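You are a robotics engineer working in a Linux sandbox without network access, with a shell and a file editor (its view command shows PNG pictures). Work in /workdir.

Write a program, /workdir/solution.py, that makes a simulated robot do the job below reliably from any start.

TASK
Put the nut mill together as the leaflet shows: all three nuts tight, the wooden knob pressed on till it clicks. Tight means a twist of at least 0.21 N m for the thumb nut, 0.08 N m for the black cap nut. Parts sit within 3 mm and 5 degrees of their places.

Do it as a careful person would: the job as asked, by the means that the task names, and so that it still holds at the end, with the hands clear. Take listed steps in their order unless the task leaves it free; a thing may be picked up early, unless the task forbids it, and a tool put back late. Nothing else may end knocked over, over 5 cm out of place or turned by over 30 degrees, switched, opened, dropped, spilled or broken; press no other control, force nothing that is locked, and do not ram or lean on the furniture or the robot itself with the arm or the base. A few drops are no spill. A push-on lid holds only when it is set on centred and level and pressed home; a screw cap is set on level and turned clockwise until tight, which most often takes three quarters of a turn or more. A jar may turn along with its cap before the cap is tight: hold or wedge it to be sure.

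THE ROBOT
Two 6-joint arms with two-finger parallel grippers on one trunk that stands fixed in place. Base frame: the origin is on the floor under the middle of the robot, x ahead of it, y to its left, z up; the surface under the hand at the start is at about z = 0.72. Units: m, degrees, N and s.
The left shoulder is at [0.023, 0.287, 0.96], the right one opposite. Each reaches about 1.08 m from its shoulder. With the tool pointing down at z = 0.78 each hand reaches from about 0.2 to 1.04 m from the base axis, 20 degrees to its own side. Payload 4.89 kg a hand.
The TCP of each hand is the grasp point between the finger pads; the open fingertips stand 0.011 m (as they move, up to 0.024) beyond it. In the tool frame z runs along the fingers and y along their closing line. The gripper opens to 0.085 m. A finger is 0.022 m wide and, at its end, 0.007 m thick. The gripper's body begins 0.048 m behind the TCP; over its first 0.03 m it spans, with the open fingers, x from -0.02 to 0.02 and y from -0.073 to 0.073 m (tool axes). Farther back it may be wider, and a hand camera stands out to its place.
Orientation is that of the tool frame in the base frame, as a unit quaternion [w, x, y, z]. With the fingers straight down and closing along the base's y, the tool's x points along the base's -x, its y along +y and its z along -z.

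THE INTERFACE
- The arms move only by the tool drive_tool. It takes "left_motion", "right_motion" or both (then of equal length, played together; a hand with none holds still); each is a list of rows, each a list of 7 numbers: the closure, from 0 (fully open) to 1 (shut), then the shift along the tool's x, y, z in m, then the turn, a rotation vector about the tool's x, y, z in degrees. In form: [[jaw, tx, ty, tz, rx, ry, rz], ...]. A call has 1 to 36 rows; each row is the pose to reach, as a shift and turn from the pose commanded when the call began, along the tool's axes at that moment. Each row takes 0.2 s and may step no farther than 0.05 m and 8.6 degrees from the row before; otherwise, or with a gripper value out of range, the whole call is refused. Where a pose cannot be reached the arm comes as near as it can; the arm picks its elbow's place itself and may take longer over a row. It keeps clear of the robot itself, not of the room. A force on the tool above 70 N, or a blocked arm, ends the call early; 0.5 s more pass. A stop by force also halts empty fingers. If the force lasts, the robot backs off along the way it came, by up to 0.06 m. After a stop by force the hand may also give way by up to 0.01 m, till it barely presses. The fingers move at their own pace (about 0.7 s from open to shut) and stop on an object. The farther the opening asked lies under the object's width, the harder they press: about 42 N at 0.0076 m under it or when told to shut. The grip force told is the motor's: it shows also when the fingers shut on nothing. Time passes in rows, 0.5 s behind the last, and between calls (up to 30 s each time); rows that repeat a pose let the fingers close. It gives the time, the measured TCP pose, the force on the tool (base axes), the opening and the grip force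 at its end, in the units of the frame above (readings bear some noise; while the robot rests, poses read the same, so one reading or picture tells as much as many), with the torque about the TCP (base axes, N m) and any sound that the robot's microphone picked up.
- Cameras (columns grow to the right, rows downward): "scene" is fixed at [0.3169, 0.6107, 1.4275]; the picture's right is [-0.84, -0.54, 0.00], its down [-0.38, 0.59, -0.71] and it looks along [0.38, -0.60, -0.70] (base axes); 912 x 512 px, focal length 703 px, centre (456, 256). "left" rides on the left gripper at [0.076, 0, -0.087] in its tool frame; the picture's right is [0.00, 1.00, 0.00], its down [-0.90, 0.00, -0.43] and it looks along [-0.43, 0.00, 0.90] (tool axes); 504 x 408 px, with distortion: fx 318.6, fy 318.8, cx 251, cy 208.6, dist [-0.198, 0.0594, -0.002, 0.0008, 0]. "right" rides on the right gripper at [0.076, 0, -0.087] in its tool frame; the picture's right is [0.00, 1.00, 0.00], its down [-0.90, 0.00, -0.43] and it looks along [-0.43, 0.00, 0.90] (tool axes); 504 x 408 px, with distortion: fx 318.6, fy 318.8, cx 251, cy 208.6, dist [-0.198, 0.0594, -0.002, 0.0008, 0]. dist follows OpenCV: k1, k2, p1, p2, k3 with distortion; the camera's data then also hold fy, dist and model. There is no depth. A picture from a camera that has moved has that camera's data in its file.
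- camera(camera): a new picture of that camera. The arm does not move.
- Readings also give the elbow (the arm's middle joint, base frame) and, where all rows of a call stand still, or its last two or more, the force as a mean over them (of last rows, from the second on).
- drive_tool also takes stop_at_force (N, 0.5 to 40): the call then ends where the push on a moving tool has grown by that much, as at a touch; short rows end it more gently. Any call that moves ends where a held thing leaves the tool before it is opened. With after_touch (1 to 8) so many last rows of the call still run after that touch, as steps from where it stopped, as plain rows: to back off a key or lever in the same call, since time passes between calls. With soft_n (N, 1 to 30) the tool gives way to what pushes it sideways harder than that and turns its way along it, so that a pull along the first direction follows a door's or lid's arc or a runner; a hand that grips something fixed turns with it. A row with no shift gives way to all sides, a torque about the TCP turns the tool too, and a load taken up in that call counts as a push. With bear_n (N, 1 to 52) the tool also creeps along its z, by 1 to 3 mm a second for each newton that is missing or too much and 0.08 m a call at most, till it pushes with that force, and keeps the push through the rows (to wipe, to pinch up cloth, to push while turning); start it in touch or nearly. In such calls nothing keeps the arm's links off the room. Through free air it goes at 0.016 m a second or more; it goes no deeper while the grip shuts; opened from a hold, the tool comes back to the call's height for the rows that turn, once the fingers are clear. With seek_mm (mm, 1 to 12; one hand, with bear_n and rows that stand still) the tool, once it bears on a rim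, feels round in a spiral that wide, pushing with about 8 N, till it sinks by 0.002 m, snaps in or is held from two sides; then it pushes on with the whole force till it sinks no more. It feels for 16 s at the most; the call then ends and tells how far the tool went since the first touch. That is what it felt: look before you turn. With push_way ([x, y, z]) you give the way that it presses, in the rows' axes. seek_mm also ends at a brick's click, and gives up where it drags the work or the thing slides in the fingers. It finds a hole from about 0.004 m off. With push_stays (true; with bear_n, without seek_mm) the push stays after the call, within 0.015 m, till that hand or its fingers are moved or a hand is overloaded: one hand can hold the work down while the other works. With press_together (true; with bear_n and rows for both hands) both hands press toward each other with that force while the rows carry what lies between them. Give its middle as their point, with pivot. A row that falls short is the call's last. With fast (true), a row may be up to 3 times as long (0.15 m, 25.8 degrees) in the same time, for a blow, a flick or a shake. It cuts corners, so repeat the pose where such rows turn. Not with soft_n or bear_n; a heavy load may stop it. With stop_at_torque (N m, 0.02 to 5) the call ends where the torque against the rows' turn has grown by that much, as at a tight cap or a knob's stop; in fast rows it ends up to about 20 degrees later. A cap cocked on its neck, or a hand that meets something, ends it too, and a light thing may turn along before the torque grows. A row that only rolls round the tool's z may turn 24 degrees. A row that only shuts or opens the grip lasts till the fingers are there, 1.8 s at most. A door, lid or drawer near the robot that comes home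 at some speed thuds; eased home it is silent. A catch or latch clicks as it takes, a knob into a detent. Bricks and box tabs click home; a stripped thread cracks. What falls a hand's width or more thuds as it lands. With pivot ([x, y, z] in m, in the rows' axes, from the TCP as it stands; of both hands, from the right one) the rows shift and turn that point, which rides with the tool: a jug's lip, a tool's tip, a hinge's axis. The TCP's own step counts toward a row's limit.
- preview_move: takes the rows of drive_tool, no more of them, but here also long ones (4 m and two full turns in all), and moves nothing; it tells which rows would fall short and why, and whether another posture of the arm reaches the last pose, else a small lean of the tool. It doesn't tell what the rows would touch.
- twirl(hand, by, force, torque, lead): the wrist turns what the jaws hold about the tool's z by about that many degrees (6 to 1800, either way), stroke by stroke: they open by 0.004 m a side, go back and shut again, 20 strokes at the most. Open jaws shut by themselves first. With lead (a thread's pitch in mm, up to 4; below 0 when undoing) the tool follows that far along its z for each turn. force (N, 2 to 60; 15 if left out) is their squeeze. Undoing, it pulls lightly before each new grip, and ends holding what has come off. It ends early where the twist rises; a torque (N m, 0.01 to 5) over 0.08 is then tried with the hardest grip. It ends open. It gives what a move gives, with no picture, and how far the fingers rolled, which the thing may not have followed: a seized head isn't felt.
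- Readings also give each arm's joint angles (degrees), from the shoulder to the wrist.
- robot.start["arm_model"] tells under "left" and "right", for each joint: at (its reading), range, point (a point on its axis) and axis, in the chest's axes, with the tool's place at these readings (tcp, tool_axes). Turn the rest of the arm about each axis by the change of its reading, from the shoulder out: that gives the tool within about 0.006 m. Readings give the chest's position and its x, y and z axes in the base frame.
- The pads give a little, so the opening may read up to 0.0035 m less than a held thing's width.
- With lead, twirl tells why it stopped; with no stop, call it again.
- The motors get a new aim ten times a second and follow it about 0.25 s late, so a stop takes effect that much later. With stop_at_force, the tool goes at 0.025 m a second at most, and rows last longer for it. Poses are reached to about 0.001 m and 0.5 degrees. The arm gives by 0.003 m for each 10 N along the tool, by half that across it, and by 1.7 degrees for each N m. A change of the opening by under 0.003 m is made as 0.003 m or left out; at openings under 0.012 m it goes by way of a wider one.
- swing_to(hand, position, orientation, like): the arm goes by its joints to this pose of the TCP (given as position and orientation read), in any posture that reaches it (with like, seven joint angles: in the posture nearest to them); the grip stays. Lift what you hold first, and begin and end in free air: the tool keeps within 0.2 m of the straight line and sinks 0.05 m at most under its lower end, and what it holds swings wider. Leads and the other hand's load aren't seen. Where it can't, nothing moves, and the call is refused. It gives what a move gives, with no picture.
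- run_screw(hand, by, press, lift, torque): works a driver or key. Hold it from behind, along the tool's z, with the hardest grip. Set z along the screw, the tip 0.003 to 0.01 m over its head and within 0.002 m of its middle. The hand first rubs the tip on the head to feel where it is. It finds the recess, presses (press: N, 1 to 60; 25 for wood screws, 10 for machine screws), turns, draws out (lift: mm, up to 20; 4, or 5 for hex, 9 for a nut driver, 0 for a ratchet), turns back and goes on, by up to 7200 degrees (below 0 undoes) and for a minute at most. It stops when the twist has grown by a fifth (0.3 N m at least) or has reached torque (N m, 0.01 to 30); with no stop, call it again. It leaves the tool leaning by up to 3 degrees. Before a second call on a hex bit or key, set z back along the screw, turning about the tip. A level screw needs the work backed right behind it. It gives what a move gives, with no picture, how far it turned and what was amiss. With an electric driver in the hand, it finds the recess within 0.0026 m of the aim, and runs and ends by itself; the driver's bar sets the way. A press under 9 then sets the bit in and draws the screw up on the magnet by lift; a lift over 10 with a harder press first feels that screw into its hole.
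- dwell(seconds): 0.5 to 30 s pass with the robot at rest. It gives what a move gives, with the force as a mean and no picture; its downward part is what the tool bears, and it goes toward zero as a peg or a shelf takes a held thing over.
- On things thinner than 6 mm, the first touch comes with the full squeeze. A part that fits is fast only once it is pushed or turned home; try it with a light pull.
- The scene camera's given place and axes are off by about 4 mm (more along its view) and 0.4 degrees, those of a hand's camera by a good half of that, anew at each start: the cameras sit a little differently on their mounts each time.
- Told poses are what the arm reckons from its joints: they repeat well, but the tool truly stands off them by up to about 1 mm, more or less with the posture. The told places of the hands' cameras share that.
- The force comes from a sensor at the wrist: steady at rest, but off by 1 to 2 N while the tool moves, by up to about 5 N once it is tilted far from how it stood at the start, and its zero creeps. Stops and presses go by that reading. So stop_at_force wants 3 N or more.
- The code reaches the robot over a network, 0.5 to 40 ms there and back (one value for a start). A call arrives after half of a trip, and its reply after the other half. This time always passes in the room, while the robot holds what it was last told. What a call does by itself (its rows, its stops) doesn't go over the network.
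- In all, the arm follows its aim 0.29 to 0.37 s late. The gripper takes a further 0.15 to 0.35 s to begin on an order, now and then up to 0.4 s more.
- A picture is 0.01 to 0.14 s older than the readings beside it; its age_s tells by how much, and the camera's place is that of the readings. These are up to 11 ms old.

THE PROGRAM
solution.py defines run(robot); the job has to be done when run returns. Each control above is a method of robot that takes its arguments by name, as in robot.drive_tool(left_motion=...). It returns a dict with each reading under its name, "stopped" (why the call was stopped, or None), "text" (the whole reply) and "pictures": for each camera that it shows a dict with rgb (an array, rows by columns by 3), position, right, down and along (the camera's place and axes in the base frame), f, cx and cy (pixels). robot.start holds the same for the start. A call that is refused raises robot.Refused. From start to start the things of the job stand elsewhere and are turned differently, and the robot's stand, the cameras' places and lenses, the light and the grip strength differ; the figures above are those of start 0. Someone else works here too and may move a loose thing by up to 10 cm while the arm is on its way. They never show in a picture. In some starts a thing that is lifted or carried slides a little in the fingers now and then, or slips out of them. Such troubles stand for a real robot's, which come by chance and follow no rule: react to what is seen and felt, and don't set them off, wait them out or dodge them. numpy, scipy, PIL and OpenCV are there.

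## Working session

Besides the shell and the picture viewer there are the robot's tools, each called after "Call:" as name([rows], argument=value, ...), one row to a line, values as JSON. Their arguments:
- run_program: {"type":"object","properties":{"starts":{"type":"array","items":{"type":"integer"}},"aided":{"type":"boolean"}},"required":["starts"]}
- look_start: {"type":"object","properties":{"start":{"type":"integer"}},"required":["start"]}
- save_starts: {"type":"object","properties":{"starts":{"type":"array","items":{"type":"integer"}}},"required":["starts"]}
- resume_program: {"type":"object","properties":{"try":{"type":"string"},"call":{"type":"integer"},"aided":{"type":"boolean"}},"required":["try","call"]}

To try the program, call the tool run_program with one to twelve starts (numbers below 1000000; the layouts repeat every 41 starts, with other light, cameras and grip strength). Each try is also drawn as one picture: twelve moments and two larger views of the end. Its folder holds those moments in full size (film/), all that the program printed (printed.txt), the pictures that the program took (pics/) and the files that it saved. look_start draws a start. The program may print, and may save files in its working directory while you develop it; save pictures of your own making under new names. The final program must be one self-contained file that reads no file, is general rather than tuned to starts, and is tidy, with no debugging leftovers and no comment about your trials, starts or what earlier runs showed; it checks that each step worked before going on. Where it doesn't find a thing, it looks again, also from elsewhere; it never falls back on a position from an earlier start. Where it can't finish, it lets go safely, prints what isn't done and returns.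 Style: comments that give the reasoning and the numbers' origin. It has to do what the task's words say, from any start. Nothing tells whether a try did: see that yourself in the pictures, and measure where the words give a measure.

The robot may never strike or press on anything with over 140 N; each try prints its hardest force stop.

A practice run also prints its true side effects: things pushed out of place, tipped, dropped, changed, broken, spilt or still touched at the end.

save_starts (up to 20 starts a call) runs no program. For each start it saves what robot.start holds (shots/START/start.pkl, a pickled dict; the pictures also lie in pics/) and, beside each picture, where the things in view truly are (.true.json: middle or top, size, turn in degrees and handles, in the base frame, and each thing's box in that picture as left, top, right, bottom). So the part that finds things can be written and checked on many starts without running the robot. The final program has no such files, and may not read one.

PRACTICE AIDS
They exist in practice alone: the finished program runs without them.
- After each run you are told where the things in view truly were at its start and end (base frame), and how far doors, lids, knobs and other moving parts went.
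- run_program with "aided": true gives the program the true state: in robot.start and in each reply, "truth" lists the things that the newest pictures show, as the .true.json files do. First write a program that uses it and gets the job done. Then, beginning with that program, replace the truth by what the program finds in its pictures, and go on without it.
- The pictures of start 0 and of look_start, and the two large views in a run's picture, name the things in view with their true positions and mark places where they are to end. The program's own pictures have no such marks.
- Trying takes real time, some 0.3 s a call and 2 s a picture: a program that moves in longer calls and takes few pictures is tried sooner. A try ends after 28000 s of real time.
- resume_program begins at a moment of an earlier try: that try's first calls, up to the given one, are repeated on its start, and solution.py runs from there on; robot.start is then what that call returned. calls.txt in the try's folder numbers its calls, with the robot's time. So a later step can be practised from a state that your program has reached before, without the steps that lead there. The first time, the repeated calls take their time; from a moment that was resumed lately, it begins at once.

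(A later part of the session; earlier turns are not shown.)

```bash
cd /workdir && cat src/30_vision.py src/40_arms.py src/50_room.py
```

```text
# ---------------------------------------------------------------- pictures

# The hand camera's nominal place on the tool, from the robot's description.
NOMINAL_MOUNT = frame((0.0757, 0, -0.087), np.array([Y, unit((-0.903, 0, -0.4295)), unit((-0.4295, 0, 0.903))]).T)


def sample(image, pixels, interpolation=cv2.INTER_LINEAR):
    """The image's values at an array of (column, row) positions."""
    flat = pixels.reshape(-1, 2).astype(np.float32)
    padded = np.vstack([flat, np.zeros((256 - len(flat) % 256, 2), np.float32)]).reshape(-1, 256, 2)
    values = cv2.remap(image, padded, None, interpolation, borderMode=cv2.BORDER_REPLICATE)
    return values.reshape(-1, *image.shape[2:])[:len(flat)].reshape(pixels.shape[:-1] + image.shape[2:])


class View:
    """One picture of a hand camera, with the tool's pose and the opening at that moment."""

    def __init__(self, picture, tool, mount, gap):
        self.rgb = np.asarray(picture["rgb"], np.float32)
        # The camera's told axes have one more digit than the tool's, so they give the tool's orientation.
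        axes = Rotation.from_matrix(np.array([picture["right"], picture["down"], picture["along"]]).T).as_matrix()
        self.tool = frame(tool[:3, 3], axes @ NOMINAL_MOUNT[:3, :3].T)
        self.mount, self.gap = mount, gap
        self.focal = np.array([picture["f"], picture.get("fy", picture["f"])])
        self.centre = np.array([picture["cx"], picture["cy"]])
        self.lens = np.asarray(picture.get("dist", np.zeros(5)), float)
        self.size = np.array(self.rgb.shape[1::-1])

    @property
    def pose(self):
        return self.tool @ self.mount

    def project(self, points):
        """Pixels of points that are given in the camera's frame; those far out of view land off the picture."""
        depth = np.maximum(points[..., 2], 0.005)
        x, y = points[..., 0] / depth, points[..., 1] / depth
        r2 = np.minimum(x * x + y * y, 2.0)
        k1, k2, p1, p2, k3 = self.lens
        radial = 1 + r2 * (k1 + r2 * (k2 + r2 * k3))
        return np.stack([x * radial + 2 * p1 * x * y + p2 * (r2 + 2 * x * x),
                         y * radial + p1 * (r2 + 2 * y * y) + 2 * p2 * x * y], -1) * self.focal + self.centre

    def pixels(self, points):
        return self.project(apply(inverse(self.pose), points))

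    def unblocked(self):
        """1 where the picture shows the room, 0 at its border and on the hand's own fingers."""
        mask = np.ones(self.rgb.shape[:2], np.uint8)
        to_camera = inverse(self.mount)
        for side in (1, -1):
            for solid in finger_shape(round(self.gap / MM)).solids:
                corners = [np.c_[solid.outline.loops[0], np.full(len(solid.outline.loops[0]), height)]
                           for height in (solid.bottom, solid.top)]
                corners = apply(solid.at, np.vstack(corners)) * (1, side, 1)
                if len(corners) > 12:
                    corners = corners[np.abs(corners[:, 1]) > self.gap / 2 - MM]
                pixels = self.project(apply(to_camera, corners))
                cv2.fillConvexPoly(mask, cv2.convexHull(np.round(pixels).astype(np.int32)), 0)
        mask[[0, -1], :] = mask[:, [0, -1]] = 0
        return cv2.erode(mask, np.ones((5, 5), np.uint8)).astype(np.float32)

    def slopes(self):
        """The picture's gradient to the right and downward, per colour, relative to the local brightness."""
        smooth = cv2.GaussianBlur(self.rgb, (0, 0), 0.7)
        level = cv2.GaussianBlur(self.rgb.mean(2), (0, 0), 6)[..., None] + 25
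        return [cv2.Scharr(smooth, cv2.CV_32F, *way, scale=1 / 32) / level for way in ((1, 0), (0, 1))]

    def grain(self):
        """The gradient that noise alone gives: most of a picture is plain."""
        return float(np.percentile(np.linalg.norm(self.slopes[0], axis=2), 40)) + 0.003

    def edge_peaks(self, pixels, normals, reach):
        """Along each normal: the offsets (pixels) of the three strongest edges, and their strengths from 0 to 1."""
        offsets = np.arange(-reach - 0.5, reach + 0.6, 0.5)
        tangents = normals[:, ::-1] * (1, -1)
        line = pixels[:, None] + offsets[:, None] * normals[:, None]
        gx, gy = (sum(sample(slope, line + side * tangents[:, None], cv2.INTER_CUBIC) for side in (-1, 0, 1)) / 3
                  for slope in self.slopes)
        across = np.linalg.norm(gx * normals[:, None, :1] + gy * normals[:, None, 1:], axis=2)
        along = np.linalg.norm(gx * tangents[:, None, :1] + gy * tangents[:, None, 1:], axis=2)
        left, mid, right = across[:, :-2], across[:, 1:-1], across[:, 2:]
        clear = np.maximum(mid - 1.2 * along[:, 1:-1] - self.grain, 0)
        strength = np.where((mid > left) & (mid >= right), clear / (clear + 0.03), 0)
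        place = offsets[1:-1] + 0.25 * (left - right) / np.minimum(left - 2 * mid + right, -1e-9)
        best = np.argsort(-strength, 1)[:, :3]
        return np.take_along_axis(np.clip(place, -reach - 1, reach + 1), best, 1), np.take_along_axis(strength, best, 1)


# ---------------------------------------------------------------- fitting shapes to pictures

class Thing:
    """A shape at a pose in the base frame."""

    def __init__(self, shape, pose):
        self.shape, self.pose = shape, pose

    @property
    def middle(self):
        return apply(self.pose, self.shape.middle)

    @property
    def axis(self):
        return self.pose[:3, 2]

    def distance(self, points):
        return self.shape.distance(apply(inverse(self.pose), points))


def outline_in(view, thing, others=()):
    """The thing's edge points that show in this view, in its own frame: place, direction and weight."""
    eye = view.pose[:3, 3]
    points, tangents, weights = thing.shape.contour(apply(inverse(thing.pose), eye))
    placed = apply(thing.pose, points)
    shown = sample(view.unblocked, view.pixels(placed)) > 0.99
    for other in others:
        into = inverse(other.pose)
        shown[shown] = ~other.shape.hides(apply(into, placed[shown]), apply(into, eye))
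    return points[shown], tangents[shown], weights[shown]


def linearise(view, pose, points, tangents):
    """Pixels and normals of edge points, and how far each moves along its normal per m of shift in the camera's frame."""
    to_camera = inverse(view.pose) @ pose
    seen = apply(to_camera, points)
    pixels = view.project(seen)
    rates = np.stack([(view.project(seen + 1e-5 * axis) - pixels) / 1e-5 for axis in (X, Y, Z)], -1)
    normals = unit(np.einsum("nij,nj->ni", rates, tangents @ to_camera[:3, :3].T))[:, ::-1] * (1, -1)
    return seen, pixels, normals, np.einsum("ni,nij->nj", normals, rates)


def robust_step(rates, offsets, strengths, weights, stiffness, pull, width):
    """The change of the unknowns that lays most edge points on edges; each may choose among its peaks."""
    step, rows = np.zeros(rates.shape[1]), np.arange(len(rates))
    for _ in range(4):
        misses = offsets - (rates @ step)[:, None]
        merit = strengths / (1 + (misses / width) ** 2) ** 2
        chosen = np.argmax(merit, 1)
        weighted = rates.T * (merit[rows, chosen] * weights / max(width, 1.0) ** 2)
        step = np.linalg.solve(weighted @ rates + stiffness, weighted @ offsets[rows, chosen] + pull)
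    return step, weighted @ rates


FINE = (3.0, 1.5, 0.9, 0.6, 0.6)  # how far off (pixels) an edge may lie in each round of a fit


def fit(shape, pose, views, slack, others=(), widths=FINE, held=False, expected=None):
    """Moves a shape's pose until its edges lie on those of the pictures; gives the pose and its score.

    slack: how far (mm along, degrees about the shape's axes) it may plausibly lie from the expected pose.
    held: the pose is in the tool's frame, and so differs in the room from view to view."""
    stiffness = np.diag(1 / (np.array(slack, float) * np.repeat((MM, np.pi / 180), 3)) ** 2)
    centre = frame(shape.middle)
    expected = inverse((pose if expected is None else expected) @ centre)
    for round_, width in enumerate(widths):
        placed = [view.tool @ pose if held else pose for view in views]
        if round_ % 2 == 0:
            outlines = [outline_in(view, Thing(shape, at), others) for view, at in zip(views, placed)]
        blocks = []
        for view, at, (points, tangents, weights) in zip(views, placed, outlines):
            if len(points):
                _, pixels, normals, rates = linearise(view, at, points, tangents)
                rates = rates @ (inverse(view.pose) @ at)[:3, :3]
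                blocks.append((np.c_[rates, np.cross(points - shape.middle, rates)],
                               *view.edge_peaks(pixels, normals, np.ceil(2 * width + 0.5)), weights))
        if not blocks:
            return pose, 0.0
        rates, offsets, strengths, weights = (np.concatenate(column) for column in zip(*blocks))
        step, _ = robust_step(rates, offsets, strengths, weights, stiffness,
                              -stiffness @ unscrew(expected @ pose @ centre), width)
        pose = pose @ centre @ screw(step) @ inverse(centre)
    support = np.max(strengths * np.exp(-0.5 * ((offsets - (rates @ step)[:, None]) / 0.8) ** 2), 1)
    return pose, float(support @ weights / (weights.sum() + 5))


def calibrate(mount, things, views, widths=(4.0, 2.5, 1.5, 1.0, 0.7, 0.6, 0.6)):
    """Fits the camera's place on the tool together with the things' poses; both are changed in place."""
    units = np.repeat((MM, np.pi / 180), 3)
    stiffness = np.diag(np.r_[(2.5, 2.5, 2.5, 0.3, 0.3, 0.3) * units, np.tile(10 * units, len(things))] ** -2.0)
    for width in widths:
        blocks = []
        for view, (k, thing) in itertools.product(views, enumerate(things, 1)):
            points, tangents, weights = outline_in(view, thing, [other for other in things if other is not thing])
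            if len(points):
                seen, pixels, normals, rates = linearise(view, thing.pose, points, tangents)
                own = rates @ (inverse(view.pose) @ thing.pose)[:3, :3]
                row = np.zeros((len(points), len(stiffness)))
                row[:, :6] = -np.c_[rates, np.cross(seen, rates)]
                row[:, 6 * k:6 * k + 6] = np.c_[own, np.cross(points, own)]
                blocks.append((row, *view.edge_peaks(pixels, normals, np.ceil(2 * width + 0.5)), weights))
        pull = -stiffness[:, :6] @ unscrew(inverse(NOMINAL_MOUNT) @ mount)
        step, _ = robust_step(*(np.concatenate(column) for column in zip(*blocks)), stiffness, pull, width)
        mount[:] = mount @ screw(step[:6])
        for k, thing in enumerate(things, 1):
            thing.pose = thing.pose @ screw(step[6 * k:6 * k + 6])


# ---------------------------------------------------------------- the arms

DOWN = turn(Y, 180)  # fingers straight down, closing along the base's y

# Link lengths as they follow from the joint axes in robot.start["arm_model"]; the left arm mirrors the right.
SHOULDER = np.array([0.06, -0.42, 0.96])
UPPER_ARM, FOREARM, WRIST_ASIDE, WRIST_AHEAD, WRIST_TO_TCP = 0.425, 0.392, 0.134, 0.1, 0.242


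def posture(side, poses):
    """For each tool pose: the degrees that the tightest joint has left (below 0: out of reach), and
    points along the forearm and the wrist."""
    mirror = np.array([1, -1 if side == "left" else 1, 1])
    poses = np.reshape(poses, (-1, 4, 4))
    tool_x, tool_z = poses[:, :3, 0] * mirror, poses[:, :3, 2] * mirror
    wrist = poses[:, :3, 3] * mirror - WRIST_TO_TCP * tool_z - SHOULDER
    pan = np.arctan2(wrist[:, 1], wrist[:, 0]) - np.arcsin(WRIST_ASIDE / np.maximum(np.hypot(*wrist.T[:2]), 0.2))
    out = np.c_[np.cos(pan), np.sin(pan), 0 * pan]
    aside = np.cross(Z, out)
    ahead = unit(np.cross(tool_z, aside))
    knuckle = wrist - WRIST_AHEAD * ahead
    end = knuckle - WRIST_ASIDE * aside
    cosine = (np.sum(end ** 2, 1) - UPPER_ARM ** 2 - FOREARM ** 2) / (2 * UPPER_ARM * FOREARM)
    bend = np.arccos(np.clip(cosine, -1, 1))
    lift = np.arctan2(np.sum(end * out, 1), end[:, 2]) - np.arctan2(FOREARM * np.sin(bend), UPPER_ARM + FOREARM * np.cos(bend))
    pitch = np.degrees(lift + bend - np.arctan2(np.sum(ahead * out, 1), ahead[:, 2])) + 90
    yaw = np.degrees(np.arccos(np.clip(np.sum(tool_z * aside, 1), -1, 1)))
    roll = np.degrees(np.arctan2(np.sum(np.cross(-ahead, tool_x) * tool_z, 1), -np.sum(ahead * tool_x, 1)))
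    # The arm is kept from its singular postures: a straight elbow, and a wrist that lines up with it.
    room = np.min([np.degrees(bend) - 8, 150 - np.degrees(bend), 65 - abs(yaw - 90), 168 - abs(roll),
                   125 - abs(wrap(pitch - 100))], axis=0)
    elbow = UPPER_ARM * (np.sin(lift)[:, None] * out + np.cos(lift)[:, None] * Z)
    links = [wrist, knuckle, (knuckle + end) / 2, end] + [end + share * (elbow - end) for share in (0.15, 0.3, 0.45, 0.6)]
    return room, (np.stack(links, 1) + SHOULDER) * mirror


def glide(a, b, long_way=False, step=0.04, degrees=7.5):
    """Poses from a to b in steps that one row may take: lean and roll change evenly, the TCP goes straight."""
    leans = [swing(-Z, pose[:3, 2]) for pose in (a, b)]
    start, end = (heading(inverse(lean) @ pose @ DOWN) for lean, pose in zip(leans, (a, b)))
    roll = wrap(end - start)
    roll -= 360 * np.sign(roll) * long_way
    leans = np.array([unscrew(lean) for lean in leans])
    turned = abs(roll) + 1.1 * np.degrees(np.linalg.norm(leans[1] - leans[0]))
    count = max(1, int(np.ceil(max(np.linalg.norm(b[:3, 3] - a[:3, 3]) / step, turned / degrees))))
    return [frame(a[:3, 3] + share * (b[:3, 3] - a[:3, 3])) @ screw(leans[0] + share * (leans[1] - leans[0]))
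            @ turn(Z, start + share * roll) @ DOWN for share in np.arange(1, count + 1) / count]


class Arm:
    """One arm with its gripper and camera. `load` is the thing that it holds, at its pose in the tool's frame."""

    def __init__(self, robot, side):
        self.robot, self.side = robot, side
        self.readings = robot.start
        self.aim = self.pose       # the pose last commanded: rows count from it
        self.opening = FULL_GAP    # the opening last asked for
        self.mount = NOMINAL_MOUNT.copy()
        self.load = None

    def read(self, name):
        return np.array(self.readings[f"{self.side}_{name}"], float)

    @property
    def pose(self):
        return frame(self.read("position"), Rotation.from_quat(np.roll(self.read("orientation"), -1)).as_matrix())

    @property
    def gap(self):
        return float(self.read("finger_gap"))

    @property
    def force(self):
        return self.read("contact_force")

    def reaches(self, poses):
        return posture(self.side, poses)[0].min() > 0

    def take_reply(self, reply, trust):
        """Moves the estimate of the commanded pose toward the reading, by the share `trust`."""
        self.readings = reply
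        self.aim = self.aim @ screw(trust * unscrew(inverse(self.aim) @ self.pose))
        return reply["stopped"]

    def drive(self, poses, **options):
        """Runs through poses, one a row. Gives the reason if the move was stopped."""
        poses, stopped = list(poses), None
        while poses and not stopped:
            rows = []
            # A rotation vector is unambiguous only up to half a turn.
            while poses and len(rows) < 36 and (not rows or apart(self.aim, poses[0])[1] < 170):
                last = poses.pop(0)
                step = unscrew(inverse(self.aim) @ last)
                rows.append([1 - self.opening / FULL_GAP, *step[:3], *np.degrees(step[3:])])
            reply = self.robot.drive_tool(**{f"{self.side}_motion": np.round(rows, 6).tolist()}, **options)
            self.aim = last
            stopped = reply["stopped"] or next((key for key in reply if "out of reach" in key), None)
            # A move that stops or feels its own way leaves the command where the tool is. In free air
            # the reading mends what error is left from that; in touch it would only add the arm's give.
            felt = stopped or "bear_n" in options or "soft_n" in options
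            self.take_reply(reply, 1.0 if felt else 0.0 if options else 0.5)
        return stopped

    def move(self, pose, step=0.04, **options):
        return self.drive(glide(self.aim, pose, step=step), **options)

    def set_jaws(self, opening):
        self.opening = float(np.clip(opening, 0, FULL_GAP))
        self.drive([self.aim])

    def rest(self, seconds=0.5):
        self.take_reply(self.robot.dwell(seconds=seconds), 0.0)

    def look(self):
        return View(self.robot.camera(camera=self.side)["pictures"][self.side], self.pose, self.mount, self.gap)


# ---------------------------------------------------------------- keeping clear of things

@functools.cache
def hand_balls(gap_mm):
    """The gripper with its camera as balls (x, y, z, radius) in the tool's frame; the fingers are bare points."""
    skin = finger_shape(gap_mm).skin
    near_tip = skin[:, 2] > fingertip(gap_mm * MM) - 30 * MM
    pads, links = skin[near_tip], thinned(skin[~near_tip], 8 * MM)
    finger = np.vstack([np.c_[pads, np.zeros(len(pads))], np.c_[links, np.full(len(links), 3 * MM)]])
    body = [(0, 0, z, 45) for z in range(-130, -300, -25)] + [(81, 0, -99, 31), (53, 0, -112, 24), (-43, 0, -102, 28)]
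    return np.vstack([finger, finger * (1, -1, 1, 1), np.array(body) * MM])


def arm_balls(side, pose, gap):
    """The hand, wrist and forearm as balls in the base frame."""
    hand, links = hand_balls(round(gap / MM)), posture(side, pose)[1][0]
    return np.vstack([np.c_[apply(pose, hand[:, :3]), hand[:, 3]], np.c_[links, np.full(len(links), 0.062)]])


def skin_balls(thing):
    return np.c_[apply(thing.pose, thing.shape.sparse_skin), np.zeros(len(thing.shape.sparse_skin))]


def clearance(balls, things, enough=0.02):
    """The least distance from the balls to the table and the things; more than `enough` isn't told apart."""
    least = min(enough, np.min(balls[:, 2] - balls[:, 3]) - TABLE_Z)
    for thing in things:
        local = apply(inverse(thing.pose), balls[:, :3])
        low, high = thing.shape.bounds
        near = np.max(np.maximum(low - local, local - high), axis=1) - balls[:, 3] < least
        if near.any():
            least = min(least, np.min(thing.shape.distance(local[near]) - balls[near, 3]))
    return least


def other_arm_gap(balls, other):
    """Roughly how far the balls stay from the other arm."""
    theirs = arm_balls(other.side, other.aim, other.opening)
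    ours, theirs = (np.vstack([b[:-18:40], b[-18:]]) for b in (balls, theirs))
    return np.min(np.linalg.norm(ours[:, None, :3] - theirs[:, :3], axis=2) - ours[:, 3:] - theirs[:, 3])


def route(arm, goal, things, other):
    """The rows of the lowest way to the goal that is in reach and clear of everything, or None."""
    start, gap = arm.aim, max(arm.gap, arm.opening) if arm.load is None else arm.gap
    home = SHOULDER * (1, -1 if arm.side == "left" else 1, 1)

    def raised(pose, height, inward):
        pull = unit((home - pose[:3, 3]) * (1, 1, 0)) * inward
        return shift(pull[0], pull[1], max(0, height - pose[2, 3])) @ pose

    def clear(pose):
        # 15 mm cover the corners that the lagging arm cuts; near its ends the way may be as tight as they are.
        room = min(15 * MM, 0.25 * min(np.linalg.norm(pose[:3, 3] - end[:3, 3]) for end in (start, goal)))
        balls = arm_balls(arm.side, pose, gap)
        if arm.load is not None:
            balls = np.vstack([skin_balls(Thing(arm.load.shape, pose @ arm.load.pose)), balls])
        return clearance(balls, things) >= room and other_arm_gap(balls, other) > room

    lowest = min(start[2, 3], goal[2, 3])
    for inward, height in itertools.product((0, 0.04, 0.1), np.arange(lowest, 1.12, 0.025)):
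        corners = [raised(start, height, inward), raised(goal, height, inward)]
        for long_way in (False, True):
            legs = glide(start, corners[0]), glide(*corners, long_way), glide(corners[1], goal)
            rows = legs[0] + legs[1] + legs[2]
            if arm.reaches(rows):
                halfway = [a @ screw(unscrew(inverse(a) @ b) / 2) for a, b in zip([start] + rows, rows)]
                if all(clear(pose) for pose in rows + halfway):
                    # A corner is held for one more row, so that the arm catches up before it turns off.
                    return legs[0] + legs[0][-1:] * (len(legs[0]) > 1) + legs[1] + legs[1][-1:] * (len(legs[2]) > 1) + legs[2]
                break
    return None


def in_sight(points, eye, things):
    """The share of the points that no thing hides from the eye."""
    shown = np.ones(len(points), bool)
    for thing in things:
        into = inverse(thing.pose)
        shown &= ~thing.shape.hides(apply(into, points), apply(into, eye))
    return shown.mean()


def camera_axes(azimuth, slant, roll):
    """The axes of a camera that stands off the vertical by `slant`, toward `azimuth`, and looks back at the origin."""
    return turn(Z, azimuth) @ turn(Y, slant) @ turn(Z, roll - azimuth) @ frame(axes=np.array([Y, X, -Z]).T)


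VIEW_AXES = np.array([camera_axes(azimuth, slant, roll) for slant in (0, 14, 27, 40)
                      for azimuth in range(0, 360, 30 if slant else 360) for roll in range(0, 360, 20)])


def viewpoints(arm, target, distance):
    """All tool poses in reach from which the camera looks at the target, with the camera's axes for each."""
    cameras = VIEW_AXES.copy()
    cameras[:, :3, 3] = target - distance * cameras[:, :3, 2]
    tools = cameras @ inverse(arm.mount)
    fit_for_use = (posture(arm.side, tools)[0] > 8) & (tools[:, 2, 2] < -np.cos(np.radians(55)))
    return tools[fit_for_use], cameras[fit_for_use]


def turned_from(poses, pose):
    """The angles (degrees) between many orientations and one."""
    return np.degrees(np.arccos(np.clip((np.einsum("nij,ij->n", poses[:, :3, :3], pose[:3, :3]) - 1) / 2, -1, 1)))
```

```bash
cd /workdir && cat dev/exlib.py dev/ex8.py devlib.py tr.py build.sh; cat t4.py
```

```text
import pickle,os
np.set_printoptions(precision=2,suppress=True,linewidth=170)
SHORT={'white bush':'bush','blue collar':'collar','thumb nut':'nut','black cap nut':'cap','mill crank':'crank','grinding ring':'ring','red hopper':'hopper','catch drawer':'drawer','mill body':'mill','grinding shaft':'shaft','black bridge':'bridge','wooden knob':'knob'}
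SH={n:make(n) for n in SHORT.values()}
LOG=[]
def orient(yaw,lean=0,toward=0):
    return turn(Z,toward)@turn(Y,-lean)@turn(Z,yaw-toward)@DOWN
def viewpose(arm,target,dist,R):
    cam=R@arm.mount
    return frame(np.asarray(target)-cam[:3,2]*dist-cam[:3,3])@R
def from_truth(t):
    sh=SH[SHORT[t['name']]]
    return Thing(sh,frame(t['centre'])@turn(Z,t['yaw'])@frame(-sh.middle))
def st(arm,tag=''):
    r=arm.readings; extra={k:v for k,v in r.items() if not(k.startswith('left_') or k.startswith('right_') or k.startswith('chest') or k in('text','pictures','truth','t','stopped') or 'joints allow' in k)}
    print(tag,'t',r['t'],'p',arm.pose[:3,3]*1000,'F',arm.force,'M',arm.read('moment'),'gap %.1f'%(arm.gap*1000),'grip',arm.read('grasp_force'),(r['stopped'] or '')[:90],{k:v for k,v in extra.items() if not k.startswith('stopped')})
def go(arm,pose,high=None):
    if high:
        a=arm.aim.copy(); b=pose.copy(); a[2,3]=max(a[2,3],high); b[2,3]=max(b[2,3],high)
        mid=glide(a,b)
        if not arm.reaches(mid) and arm.reaches(glide(a,b,True)): mid=glide(a,b,True)
        s=arm.drive(glide(arm.aim,a)+mid+glide(b,pose))
    else: s=arm.move(pose)
    if s: st(arm,'STOPPED')
def shot(arm,tag):
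    r=arm.robot.camera(camera=arm.side); pic=r['pictures'][arm.side]
    LOG.append(dict(name=tag,hand=arm.side,pic=pic,pose=(arm.pose[:3,3],arm.pose[:3,:3]),truth=r.get('truth'),last={arm.side+'_finger_gap':arm.gap},mount=arm.mount.copy()))
    arm.truth=r.get('truth')
    return View(pic,arm.pose,arm.mount,arm.gap)
def tell(arm,name,mill):
    for t in arm.truth or []:
        if SHORT.get(t['name'])==name: print('   truth',name,apply(inverse(mill.pose),t['centre'])*1000,t['yaw'],t['tilt'])
def p6(pose): return unscrew(pose)*np.repeat((1000,57.296),3)
def restore(robot,path):
    S=pickle.load(open(path,'rb')); L,R=Arm(robot,'left'),Arm(robot,'right')
    for a in(L,R): a.mount[:]=S['mounts'][a.side]; a.mill=Thing(SH['mill'],S['mills'][a.side]); a.opening=S.get('open',{}).get(a.side,FULL_GAP)
    T={n:Thing(SH[n.rstrip('2')],p) for n,p in S['T'].items()}
    return L,R,T
def store(L,R,T):
    pickle.dump(dict(T={n:t.pose for n,t in T.items()},mills={a.side:a.mill.pose for a in(L,R)},mounts={a.side:a.mount for a in(L,R)},open={a.side:a.opening for a in(L,R)}),open('state.pkl','wb'))
def topgrasp(tipz,width,yaw,at=(0,0)):
    return shift(at[0],at[1],tipz+fingertip(width))@turn(Z,yaw)@DOWN
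def pick(arm,th,G,width,extra=.02,high=.93,lift=.93):
    P=th.pose@G; arm.opening=min(FULL_GAP,width+extra)
    go(arm,P@shift(z=-.05),high); s=arm.move(P,stop_at_force=10)
    arm.set_jaws(0); st(arm,'gripped '+th.shape.name)
    arm.load=Thing(th.shape,inverse(arm.pose)@th.pose)
    up=arm.aim.copy(); up[2,3]=lift; arm.move(up); inhand(arm)
def inhand(arm,v=None):
    v=v or shot(arm,'held '+arm.load.shape.name); old=arm.load.pose
    free,s0=fit(arm.load.shape,old,[v],(1.5,1.5,1.5,3,3,3),held=True)
    arm.load.pose,sc=fit(arm.load.shape,old,[v],(1.5,1.5,.01,.1,.1,3),held=True)
    print('  in hand',p6(inverse(old)@arm.load.pose),'at',arm.load.pose[:3,3]*1000,'score %.2f'%sc,'free',p6(inverse(old)@free),'%.2f'%s0)
    return v
def hover(arm,target,h,high=.99):
    go(arm,shift(z=h)@target@inverse(arm.load.pose),high)
def lower(arm,target,over=.002,f=8):
    s=arm.move(shift(z=-over)@target@inverse(arm.load.pose),stop_at_force=f)
    st(arm,'lowered'); print('  part vs target',p6(inverse(target)@arm.pose@arm.load.pose))
def release(arm,width,extra=.012,up=.05):
    arm.set_jaws(width+extra); arm.move(arm.aim@shift(z=-up)); arm.load=None
def check(arm,th,others=(),yaws=(0,60),d=.2):
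    vs=[]
    for yaw in yaws:
        P=viewpose(arm,th.middle,d,orient(yaw,15,yaw)); arm.opening=FULL_GAP
        if arm.reaches(P): go(arm,P,1.0); vs.append(shot(arm,'set '+th.shape.name))
    th.pose,sc=fit(th.shape,th.pose,vs,(4,4,4,4,4,4),others); print('check',th.shape.name,p6(inverse(arm.mill.pose)@th.pose),'%.2f'%sc); tell(arm,th.shape.name,arm.mill)
def run(robot):
    try: main(robot)
    finally: pickle.dump(LOG,open('log.pkl','wb'))
PARK={'left':frame((.5,.42,1.02))@DOWN,'right':frame((.5,-.42,1.02))@DOWN}

_take=Arm.take_reply
TRACE=open('trace.txt','w')
def _take2(self,reply,on_course=1.0):
    aim=self.aim; r=_take(self,reply,on_course)
    extra={k:v for k,v in reply.items() if not(k.startswith('left_') or k.startswith('right_') or k.startswith('chest') or k in('text','pictures','truth','t','stopped') or 'joints allow' in k or k.startswith('stopped'))}
    print(reply['t'],self.side[0],self.pose[:3,3]*1000,'off',(self.pose-aim)[:3,3]*1000,'F',self.force,'gap %.1f'%(self.gap*1000),(r or '')[:100],extra or '',file=TRACE,flush=True)
    return r
Arm.take_reply=_take2
def seek(arm,target,n=10,mm=4):
    r=arm.robot.drive_tool(**{arm.side+'_motion':[[1-arm.opening/FULL_GAP,0,0,0,0,0,0]]*3},bear_n=n,seek_mm=mm); arm.take_reply(r); st(arm,'seek'); print('  part vs target',p6(inverse(target)@arm.pose@arm.load.pose))
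def bear(arm,target,n=10,rows=5):
    arm.drive([arm.aim]*rows,bear_n=n); st(arm,'bear'); print('  part vs target',p6(inverse(target)@arm.pose@arm.load.pose))
def yawed(th,yaw): th.pose=th.pose@turn(Z,yaw-heading(th.pose)); return th
def err(arm,target): return p6(inverse(target)@arm.pose@arm.load.pose)

def main(robot):
    L,R=Arm(robot,'left'),Arm(robot,'right'); other={L:R,R:L}
    things=[]
    def visit(arm,target,dist,want,tag):
        tools,cams=viewpoints(arm,np.array(target),dist)
        cost=turned_from(cams,want) if want is not None else turned_from(tools,arm.aim)*.3+np.degrees(np.arccos(np.clip(-cams[:,2,2],-1,1)))*.5
        for i in np.argsort(cost)[:40]:
            if clearance(arm_balls(arm.side,tools[i],FULL_GAP),things)<.019: continue
            rows=route(arm,tools[i],things,other[arm])
            if rows:
                s=arm.drive(rows)
                if s: print('STOP',tag,s)
                return shot(arm,tag)
        print('no view',tag)
    PK={L:frame((.42,.45,1.0))@DOWN,R:frame((.42,-.45,1.0))@DOWN}
    for a in(L,R): LOG.append(dict(name='start',hand=a.side,pic=robot.start['pictures'][a.side],pose=(a.pose[:3,3],a.pose[:3,:3]),truth=robot.start['truth']))
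    L.move(PK[L])
    visit(R,(.76,-.08,.76),.42,camera_axes(180,14,0),'wide')
    m=from_truth([t for t in R.truth if t['name']=='mill body'][0]); things.append(m)
    for arm,sg in((R,1),(L,-1)):
        c=np.array([m.middle[0]-.01,m.middle[1]-.28*sg,.73]); T={}
        for az,sl,ro,d in((90,14,0,.36),(180,27,-40,.36),(-90,27,-100,.33),(0,14,-40,.33),(-90,14,60,.35),(150,27,120,.33)):
            if visit(arm,c,d,camera_axes(az*sg,sl,ro*sg),'survey'):
                for t in arm.truth:
                    if t['name'] in SHORT and t['name']!='mill body' and (t['centre'][1]-m.middle[1])*sg<0: T[t['name'],tuple(np.round(t['centre'],2))]=t
        ts=list(T.values()); things+= [from_truth(t) for t in ts if t['name'] in('red hopper','catch drawer') or t['name']=='grinding shaft' and t['tilt']<20]
        for t in sorted(ts,key=lambda t:t['centre'][1]):
            if t['tilt']>8 or t['name'] in('black cap nut','grinding ring'): visit(arm,t['centre'],.16+max(t['size'])*.6,None,t['name'])
        arm.drive(route(arm,PK[arm],things,other[arm]))
import glob,pickle,sys,os
exec(''.join(open(f).read() for f in sorted(glob.glob('/workdir/src/[0-9]*.py'))))
from mont import mont
np.set_printoptions(precision=2,suppress=True,linewidth=160)
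def draw(view,things,scale=3,crop=None,others=(),gamma=.7,size=None):
    im=(255*(view.rgb[...,::-1]/255)**gamma).astype(np.uint8)
    im=cv2.resize(im,None,fx=scale,fy=scale,interpolation=cv2.INTER_CUBIC); allp=[]
    for t in things:
        P,T,w=outline_in(view,t,[o for o in others if o is not t])
        px=(view.pixels(apply(t.pose,P))+.5)*scale-.5; allp.append(px)
        for (u,v),ww in zip(px,w): cv2.circle(im,(int(u*16),int(v*16)),12,(0,255,0) if ww>.8 else (255,0,255),-1,cv2.LINE_AA,4)
    if crop:
        c=(view.pixels(things[0].middle)*scale).astype(int); h=int(crop*scale/2)
        im=cv2.copyMakeBorder(im,h,h,h,h,0); c=np.clip(c,0,view.size*scale); im=im[c[1]:c[1]+2*h,c[0]:c[0]+2*h]
    if size: im=cv2.resize(im,(size,size),interpolation=cv2.INTER_AREA)
    return cv2.rotate(im,cv2.ROTATE_180)
def bundle(name,obs,keys,corr=None,widths=(4,3,2,1.5,1,.8,.6,.6,.6),slack=(10,10,10,10,10,10),ds=1.5,verbose=True):
    """obs: list of [pose, [views]]; fits dims (keys), poses, and the correction matrices in corr (list of arrays, changed in place)"""
    corr=corr or []; d0=dict(D[name]); p0=[o[0].copy() for o in obs]
    for width in widths:
        sh=make(name); base,_=sh.gather('edges',sh.step); dd=[]
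        for k in keys:
            s2=make(name,**{k:D[name][k]+1e-4}); r2,_=s2.gather('edges',s2.step)
            dd.append((r2[:,:3]-base[:,:3])/1e-4 if len(r2)==len(base) else 0*base[:,:3])
        from scipy.spatial import cKDTree
        tree=cKDTree(base[:,:3]); n=len(keys)+6*len(obs)+6*len(corr); B=[]
        for i,(pose,views) in enumerate(obs):
            for v in views:
                P,T,w=outline_in(v,Thing(sh,pose))
                if not len(P): continue
                seen,px,nm,rt=linearise(v,pose,P,T); J=np.zeros((len(P),n)); ro=rt@(inverse(v.pose)@pose)[:3,:3]; idx=tree.query(P)[1]
                for j in range(len(keys)): J[:,j]=np.sum(ro*dd[j][idx],1)
                a=len(keys)+6*i; J[:,a:a+6]=np.c_[ro,np.cross(P,ro)]
                for j,c in enumerate(corr):
                    if c is v.mount: a=len(keys)+6*len(obs)+6*j; J[:,a:a+6]=-np.c_[rt,np.cross(seen,rt)]
                B.append((J,*v.edge_peaks(px,nm,np.ceil(2*width+.5)),w))
        J,o,s,w=(np.concatenate(c) for c in zip(*B))
        U=np.repeat((MM,np.pi/180),3)
        sig=np.r_[np.full(len(keys),ds),np.tile(np.array(slack)*U,len(obs)),np.tile(np.array([2,2,2,.2,.2,.2])*U,len(corr))]
        cur=np.concatenate([[D[name][k]-d0[k] for k in keys]]+[unscrew(inverse(a)@b[0]) for a,b in zip(p0,obs)]+[unscrew(inverse(NOMINAL_MOUNT)@c) for c in corr])
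        st,H=robust_step(J,o,s,w,np.diag(sig**-2.),-cur/sig**2,width)
        for j,k in enumerate(keys): D[name][k]+=st[j]
        for i in range(len(obs)): obs[i][0]=obs[i][0]@screw(st[len(keys)+6*i:][:6])
        for j,c in enumerate(corr): c[:]=c@screw(st[len(keys)+6*len(obs)+6*j:][:6])
    if verbose:
        sd=np.sqrt(np.diag(np.linalg.inv(H+np.diag(sig**-2.))))
        m=np.take_along_axis(o-(J@st)[:,None],np.argmax(s/(1+((o-(J@st)[:,None])/.8)**2)**2,1)[:,None],1)[:,0]
        print(name,' '.join('%s=%.2f(%.2f)'%(k,D[name][k],sd[j]*.5) for j,k in enumerate(keys)),'med|r|=%.2f'%np.median(abs(m)))
        for c in corr: print(' corr',unscrew(inverse(NOMINAL_MOUNT)@c)/U)
    return make(name)

def logview(e,mount=None):
    return View(e['pic'],frame(*e['pose']),NOMINAL_MOUNT.copy() if mount is None else mount,e.get('last',{}).get(e['hand']+'_finger_gap',.0853))
import json,glob,pickle
def truth(s):
    out={}
    for c in ['scene','left','right']:
        d=json.load(open(f'shots/{s}/pics/000_{c}.true.json'))
        k=0
        for t in d['things']:
            n=t['name']
            key=(n,tuple(t['centre']))
            out[key]=t
    return list(out.values())
#!/bin/bash
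cd /workdir; cat src/[0-9]*.py "$@" > solution.py; python -m py_compile solution.py
from devlib import *
S=pickle.load(open('runs/012_start5/state.pkl','rb'))
A=pickle.load(open('runs/012_start5/log.pkl','rb')); B=pickle.load(open('runs/013_start5/log.pkl','rb'))
SHORT={'white bush':'bush','blue collar':'collar','thumb nut':'nut','black cap nut':'cap','mill crank':'crank','grinding ring':'ring','red hopper':'hopper','catch drawer':'drawer'}
H=pickle.load(open('runs/010_start33/log.pkl','rb'))+pickle.load(open('runs/010_start20/log.pkl','rb'))
KEYS=dict(drawer='w b f h t pf ph kz kr k0 k1',ring='rb ri z1 z2 rt lw l0',hopper='rf zf zr ri r h rs',shaft='cr c1 c2 ct z1 sq z2 tr',bridge='cr hr sx sr w l',nut='r rb zb ri',bush='r rb zb ri h',collar='ri',crank='r1 h sq pr l',cap='r z1 r2 z2 ri')
ims=[]
for n in sys.argv[1:]:
    sh=make(n)
    obs=[[S['T'][n].copy(),[logview(e,e['mount']) for e in A if e['name']==n]]]
    for i,e in enumerate(H):
        if i%3 and SHORT[e['name']]==n:
            t=[x for x in e['truth'] if x['name']==e['name']][0]; v=logview(e)
            obs.append([fit(sh,frame(t['centre'])@turn(Z,t['yaw'])@frame(-sh.middle),[v],(3,3,3,3,3,3),widths=(6,4,3,2,1.5,1,.8))[0],[v]])
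    sh=bundle(n,obs,KEYS[n].split(),widths=(2,1.5,1,.8,.6,.6,.6),slack=(3,3,3,3,3,3))
    print(unscrew(obs[0][0])*np.repeat((1000,57.3),3))
    for v in obs[0][1]:
        crop=sh.radius*2.3/np.linalg.norm(v.pose[:3,3]-obs[0][0][:3,3])*318
        ims.append(draw(v,[Thing(sh,obs[0][0])],8 if crop<150 else 4,crop=crop,size=500,gamma=.6))
mont(ims,3,'v/a.png')
```

Call:
run_program(starts=[41,42,44,63], aided=true)

```text
start 41: the program ran to its end; ended at 75 s after 39 calls; force stops 0; side effects: none; picture: runs/018_start41/film.png
truly, at the start (base frame, m): mill body middle [0.709, -0.085, 0.805], turned -91.0 degrees; catch drawer middle [0.783, 0.097, 0.751], turned 95.0 degrees; grinding ring middle [0.709, 0.351, 0.738], turned 104.0 degrees; red hopper middle [0.784, 0.24, 0.754], turned 176.0 degrees; grinding shaft middle [0.635, 0.287, 0.735], turned 101.0 degrees; black bridge middle [0.781, -0.426, 0.74], turned -85.0 degrees; white bush middle [0.694, -0.309, 0.737], turned 140.0 degrees; blue collar middle [0.648, -0.456, 0.734], turned -165.0 degrees; mill crank middle [0.65, -0.515, 0.746], turned -6.0 degrees; thumb nut middle [0.651, -0.251, 0.735], turned -152.0 degrees; thumb nut middle [0.738, -0.243, 0.735], turned -154.0 degrees; black cap nut middle [0.618, -0.403, 0.738], turned -112.0 degrees; wooden knob middle [0.832, -0.224, 0.733], turned -142.0 degrees; hopper board middle [0.71, 0.194, 0.731], turned -93.0 degrees; mill parts board middle [0.705, -0.387, 0.728], turned -85.0 degrees; small zip bag middle [0.885, -0.048, 0.722]
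truly, at the end (base frame, m): mill body middle [0.709, -0.085, 0.805], turned -91.0 degrees; catch drawer middle [0.783, 0.097, 0.751], turned 95.0 degrees; grinding ring middle [0.709, 0.351, 0.738], turned 104.0 degrees; red hopper middle [0.784, 0.24, 0.754], turned 176.0 degrees; grinding shaft middle [0.635, 0.287, 0.735], turned 101.0 degrees; black bridge middle [0.781, -0.426, 0.74], turned -85.0 degrees; white bush middle [0.694, -0.309, 0.737], turned 140.0 degrees; blue collar middle [0.648, -0.456, 0.734], turned -165.0 degrees; mill crank middle [0.65, -0.515, 0.746], turned -6.0 degrees; thumb nut middle [0.651, -0.251, 0.735], turned -152.0 degrees; thumb nut middle [0.738, -0.243, 0.735], turned -154.0 degrees; black cap nut middle [0.618, -0.403, 0.738], turned -112.0 degrees; wooden knob middle [0.832, -0.224, 0.733], turned -142.0 degrees; mill parts board middle [0.705, -0.387, 0.728], turned -85.0 degrees
truly, parts that move: kitchen scale tare button slides from 0 (shut) to 2 (open) mm: -0 at the start, -0 to -0 on the way, -0 at the end

start 42: the program ran to its end; ended at 74 s after 39 calls; force stops 0; side effects: none; picture: runs/018_start42/film.png
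truly, at the start (base frame, m): mill body middle [0.747, -0.035, 0.805], turned -90.0 degrees; catch drawer middle [0.722, 0.186, 0.751], turned -85.0 degrees; grinding ring middle [0.622, 0.381, 0.74], turned -170.0 degrees; red hopper middle [0.792, 0.338, 0.754], turned -42.0 degrees; grinding shaft middle [0.598, 0.302, 0.735], turned 29.0 degrees; black bridge middle [0.765, -0.368, 0.74], turned -93.0 degrees; white bush middle [0.703, -0.18, 0.737], turned 22.0 degrees; blue collar middle [0.609, -0.158, 0.731], turned -120.0 degrees; mill crank middle [0.687, -0.388, 0.749], turned 92.0 degrees; thumb nut middle [0.795, -0.215, 0.735], turned 149.0 degrees; thumb nut middle [0.63, -0.314, 0.735], turned -77.0 degrees; black cap nut middle [0.613, -0.378, 0.738], turned -107.0 degrees; wooden knob middle [0.678, -0.236, 0.742], turned -109.0 degrees; mill parts board middle [0.696, -0.319, 0.728], turned -93.0 degrees; flour scoop middle [0.9, -0.48, 0.736], turned -86.0 degrees; kitchen scale tare button middle [0.974, -0.365, 0.739], slid to -0.0 (shut 0.0, open 0.002)
truly, at the end (base frame, m): mill body middle [0.747, -0.035, 0.805], turned -90.0 degrees; catch drawer middle [0.722, 0.186, 0.751], turned -85.0 degrees; grinding ring middle [0.622, 0.381, 0.74], turned -170.0 degrees; red hopper middle [0.792, 0.338, 0.754], turned -42.0 degrees; grinding shaft middle [0.598, 0.302, 0.735], turned 29.0 degrees; black bridge middle [0.765, -0.368, 0.74], turned -93.0 degrees; white bush middle [0.703, -0.18, 0.737], turned 22.0 degrees; blue collar middle [0.609, -0.158, 0.731], turned -120.0 degrees; mill crank middle [0.687, -0.388, 0.749], turned 92.0 degrees; thumb nut middle [0.795, -0.215, 0.735], turned 149.0 degrees; thumb nut middle [0.63,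 -0.314, 0.735], turned -77.0 degrees; black cap nut middle [0.613, -0.378, 0.738], turned -107.0 degrees; wooden knob middle [0.678, -0.236, 0.742], turned -109.0 degrees; mill parts board middle [0.696, -0.319, 0.728], turned -93.0 degrees; hopper board middle [0.715, 0.271, 0.731], turned -85.0 degrees
truly, parts that move: kitchen scale tare button slides from 0 (shut) to 2 (open) mm: -0 at the start, -0 to -0 on the way, -0 at the end

start 44: the program ran to its end; ended at 77 s after 39 calls; force stops 0; side effects: none; picture: runs/018_start44/film.png
truly, at the start (base frame, m): mill body middle [0.875, -0.133, 0.805], turned -90.0 degrees; catch drawer middle [0.875, 0.034, 0.751], turned 93.0 degrees; grinding ring middle [0.785, 0.156, 0.74], turned 142.0 degrees; red hopper middle [0.955, 0.199, 0.754], turned 76.0 degrees; grinding shaft middle [0.765, 0.002, 0.735], turned -179.0 degrees; black bridge middle [0.945, -0.474, 0.74], turned -86.0 degrees; white bush middle [0.775, -0.266, 0.733], turned 7.0 degrees; blue collar middle [0.888, -0.378, 0.734], turned 5.0 degrees; mill crank middle [0.86, -0.554, 0.745], turned -73.0 degrees; thumb nut middle [0.793, -0.407, 0.735], turned -134.0 degrees; thumb nut middle [0.846, -0.316, 0.735], turned 110.0 degrees; black cap nut middle [0.897, -0.285, 0.738], turned 172.0 degrees; wooden knob middle [0.973, -0.343, 0.739], turned 51.0 degrees; mill parts board middle [0.87, -0.434, 0.728], turned -86.0 degrees; hopper board middle [0.855, 0.142, 0.731], turned -90.0 degrees
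truly, at the end (base frame, m): mill body middle [0.875, -0.133, 0.805], turned -90.0 degrees; catch drawer middle [0.875, 0.034, 0.751], turned 93.0 degrees; grinding ring middle [0.785, 0.156, 0.74], turned 142.0 degrees; red hopper middle [0.955, 0.199, 0.754], turned 76.0 degrees; grinding shaft middle [0.765, 0.002, 0.735], turned -179.0 degrees; black bridge middle [0.945, -0.474, 0.74], turned -86.0 degrees; white bush middle [0.775, -0.266, 0.733], turned 7.0 degrees; blue collar middle [0.888, -0.378, 0.734], turned 5.0 degrees; mill crank middle [0.86, -0.554, 0.745], turned -73.0 degrees; thumb nut middle [0.793, -0.407, 0.735], turned -134.0 degrees; thumb nut middle [0.846, -0.316, 0.735], turned 110.0 degrees; black cap nut middle [0.897, -0.285, 0.738], turned 172.0 degrees; wooden knob middle [0.973, -0.343, 0.739], turned 51.0 degrees
truly, parts that move: kitchen scale tare button slides from 0 (shut) to 2 (open) mm: -0 at the start, -0 to -0 on the way, -0 at the end
no view black cap nut

start 63: the program ran to its end; ended at 75 s after 41 calls; force stops 0; side effects: none; picture: runs/018_start63/film.png
truly, at the start (base frame, m): mill body middle [0.882, -0.075, 0.805], turned -2.0 degrees; catch drawer middle [0.837, 0.101, 0.751], turned -94.0 degrees; grinding ring middle [0.783, 0.29, 0.74], turned -4.0 degrees; red hopper middle [0.924, 0.338, 0.753], turned 151.0 degrees; grinding shaft middle [0.973, 0.165, 0.731], turned 109.0 degrees; black bridge middle [0.931, -0.445, 0.74], turned -100.0 degrees; white bush middle [0.726, -0.392, 0.729], turned -28.0 degrees; blue collar middle [0.802, -0.46, 0.734], turned -172.0 degrees; mill crank middle [0.866, -0.428, 0.749], turned -100.0 degrees; thumb nut middle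 [0.771, -0.241, 0.727], turned -136.0 degrees; thumb nut middle [0.769, -0.511, 0.735], turned 136.0 degrees; black cap nut middle [0.82, -0.382, 0.738], turned 80.0 degrees; wooden knob middle [0.938, -0.291, 0.742], turned -96.0 degrees; hopper board middle [0.844, 0.185, 0.731], turned -94.0 degrees
truly, at the end (base frame, m): mill body middle [0.882, -0.075, 0.805], turned -2.0 degrees; catch drawer middle [0.837, 0.101, 0.751], turned -94.0 degrees; grinding ring middle [0.783, 0.29, 0.74], turned -4.0 degrees; red hopper middle [0.924, 0.338, 0.753], turned 151.0 degrees; grinding shaft middle [0.973, 0.165, 0.731], turned 109.0 degrees; black bridge middle [0.931, -0.445, 0.74], turned -100.0 degrees; white bush middle [0.726, -0.392, 0.729], turned -28.0 degrees; blue collar middle [0.802, -0.46, 0.734], turned -172.0 degrees; mill crank middle [0.866, -0.428, 0.749], turned -100.0 degrees; thumb nut middle [0.771, -0.241, 0.727], turned -136.0 degrees; thumb nut middle [0.769, -0.511, 0.735], turned 136.0 degrees; black cap nut middle [0.82, -0.382, 0.738], turned 80.0 degrees; wooden knob middle [0.938, -0.291, 0.742], turned -96.0 degrees
truly, parts that move: kitchen scale tare button slides from 0 (shut) to 2 (open) mm: -0 at the start, -0 to -0 on the way, -0 at the end
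```

```bash
cd /workdir && ls -la runs/018_start44 && cat runs/018_start44/printed.txt && df -h . | tail -1 && cat mont.py
```

```text
total 13848
drwxr-xr-x  4 agent agent     4096 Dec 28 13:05 .
drwxr-xr-x 24 agent agent     4096 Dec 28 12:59 ..
-rw-r--r--  1 agent agent      733 Jan  1  1970 calls.txt
drwxr-xr-x  2 agent agent     4096 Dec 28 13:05 film
-rw-r--r--  1 agent agent  1695379 Jan  1  1970 film.png
-rw-r--r--  1 agent agent 12399804 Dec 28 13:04 log.pkl
drwxr-xr-x  2 agent agent     4096 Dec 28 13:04 pics
-rw-r--r--  1 agent agent       22 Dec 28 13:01 printed.txt
-rw-r--r--  1 agent agent    50415 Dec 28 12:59 solution.py
-rw-r--r--  1 agent agent     1698 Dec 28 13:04 trace.txt
no view black cap nut
/dev/vda        252G  2.0G   80G   3% /
import sys, cv2, numpy as np
def mont(files, cols, out, scale=1.0, label=True):
    ims=[cv2.imread(f) if isinstance(f,str) else f for f in files]
    h=max(i.shape[0] for i in ims); w=max(i.shape[1] for i in ims)
    rows=(len(ims)+cols-1)//cols
    M=np.zeros((rows*h,cols*w,3),np.uint8)
    for k,i in enumerate(ims):
        M[k//cols*h:k//cols*h+i.shape[0],k%cols*w:k%cols*w+i.shape[1]]=i
        if label and isinstance(files[k],str):
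            cv2.putText(M,files[k][-34:],(k%cols*w+3,k//cols*h+14),0,0.45,(0,255,255),1)
    if scale!=1: M=cv2.resize(M,None,fx=scale,fy=scale,interpolation=cv2.INTER_CUBIC if scale>1 else cv2.INTER_AREA)
    cv2.imwrite(out,M)
if __name__=='__main__':
    mont(sys.argv[4:],int(sys.argv[2]),sys.argv[1],float(sys.argv[3]))
```

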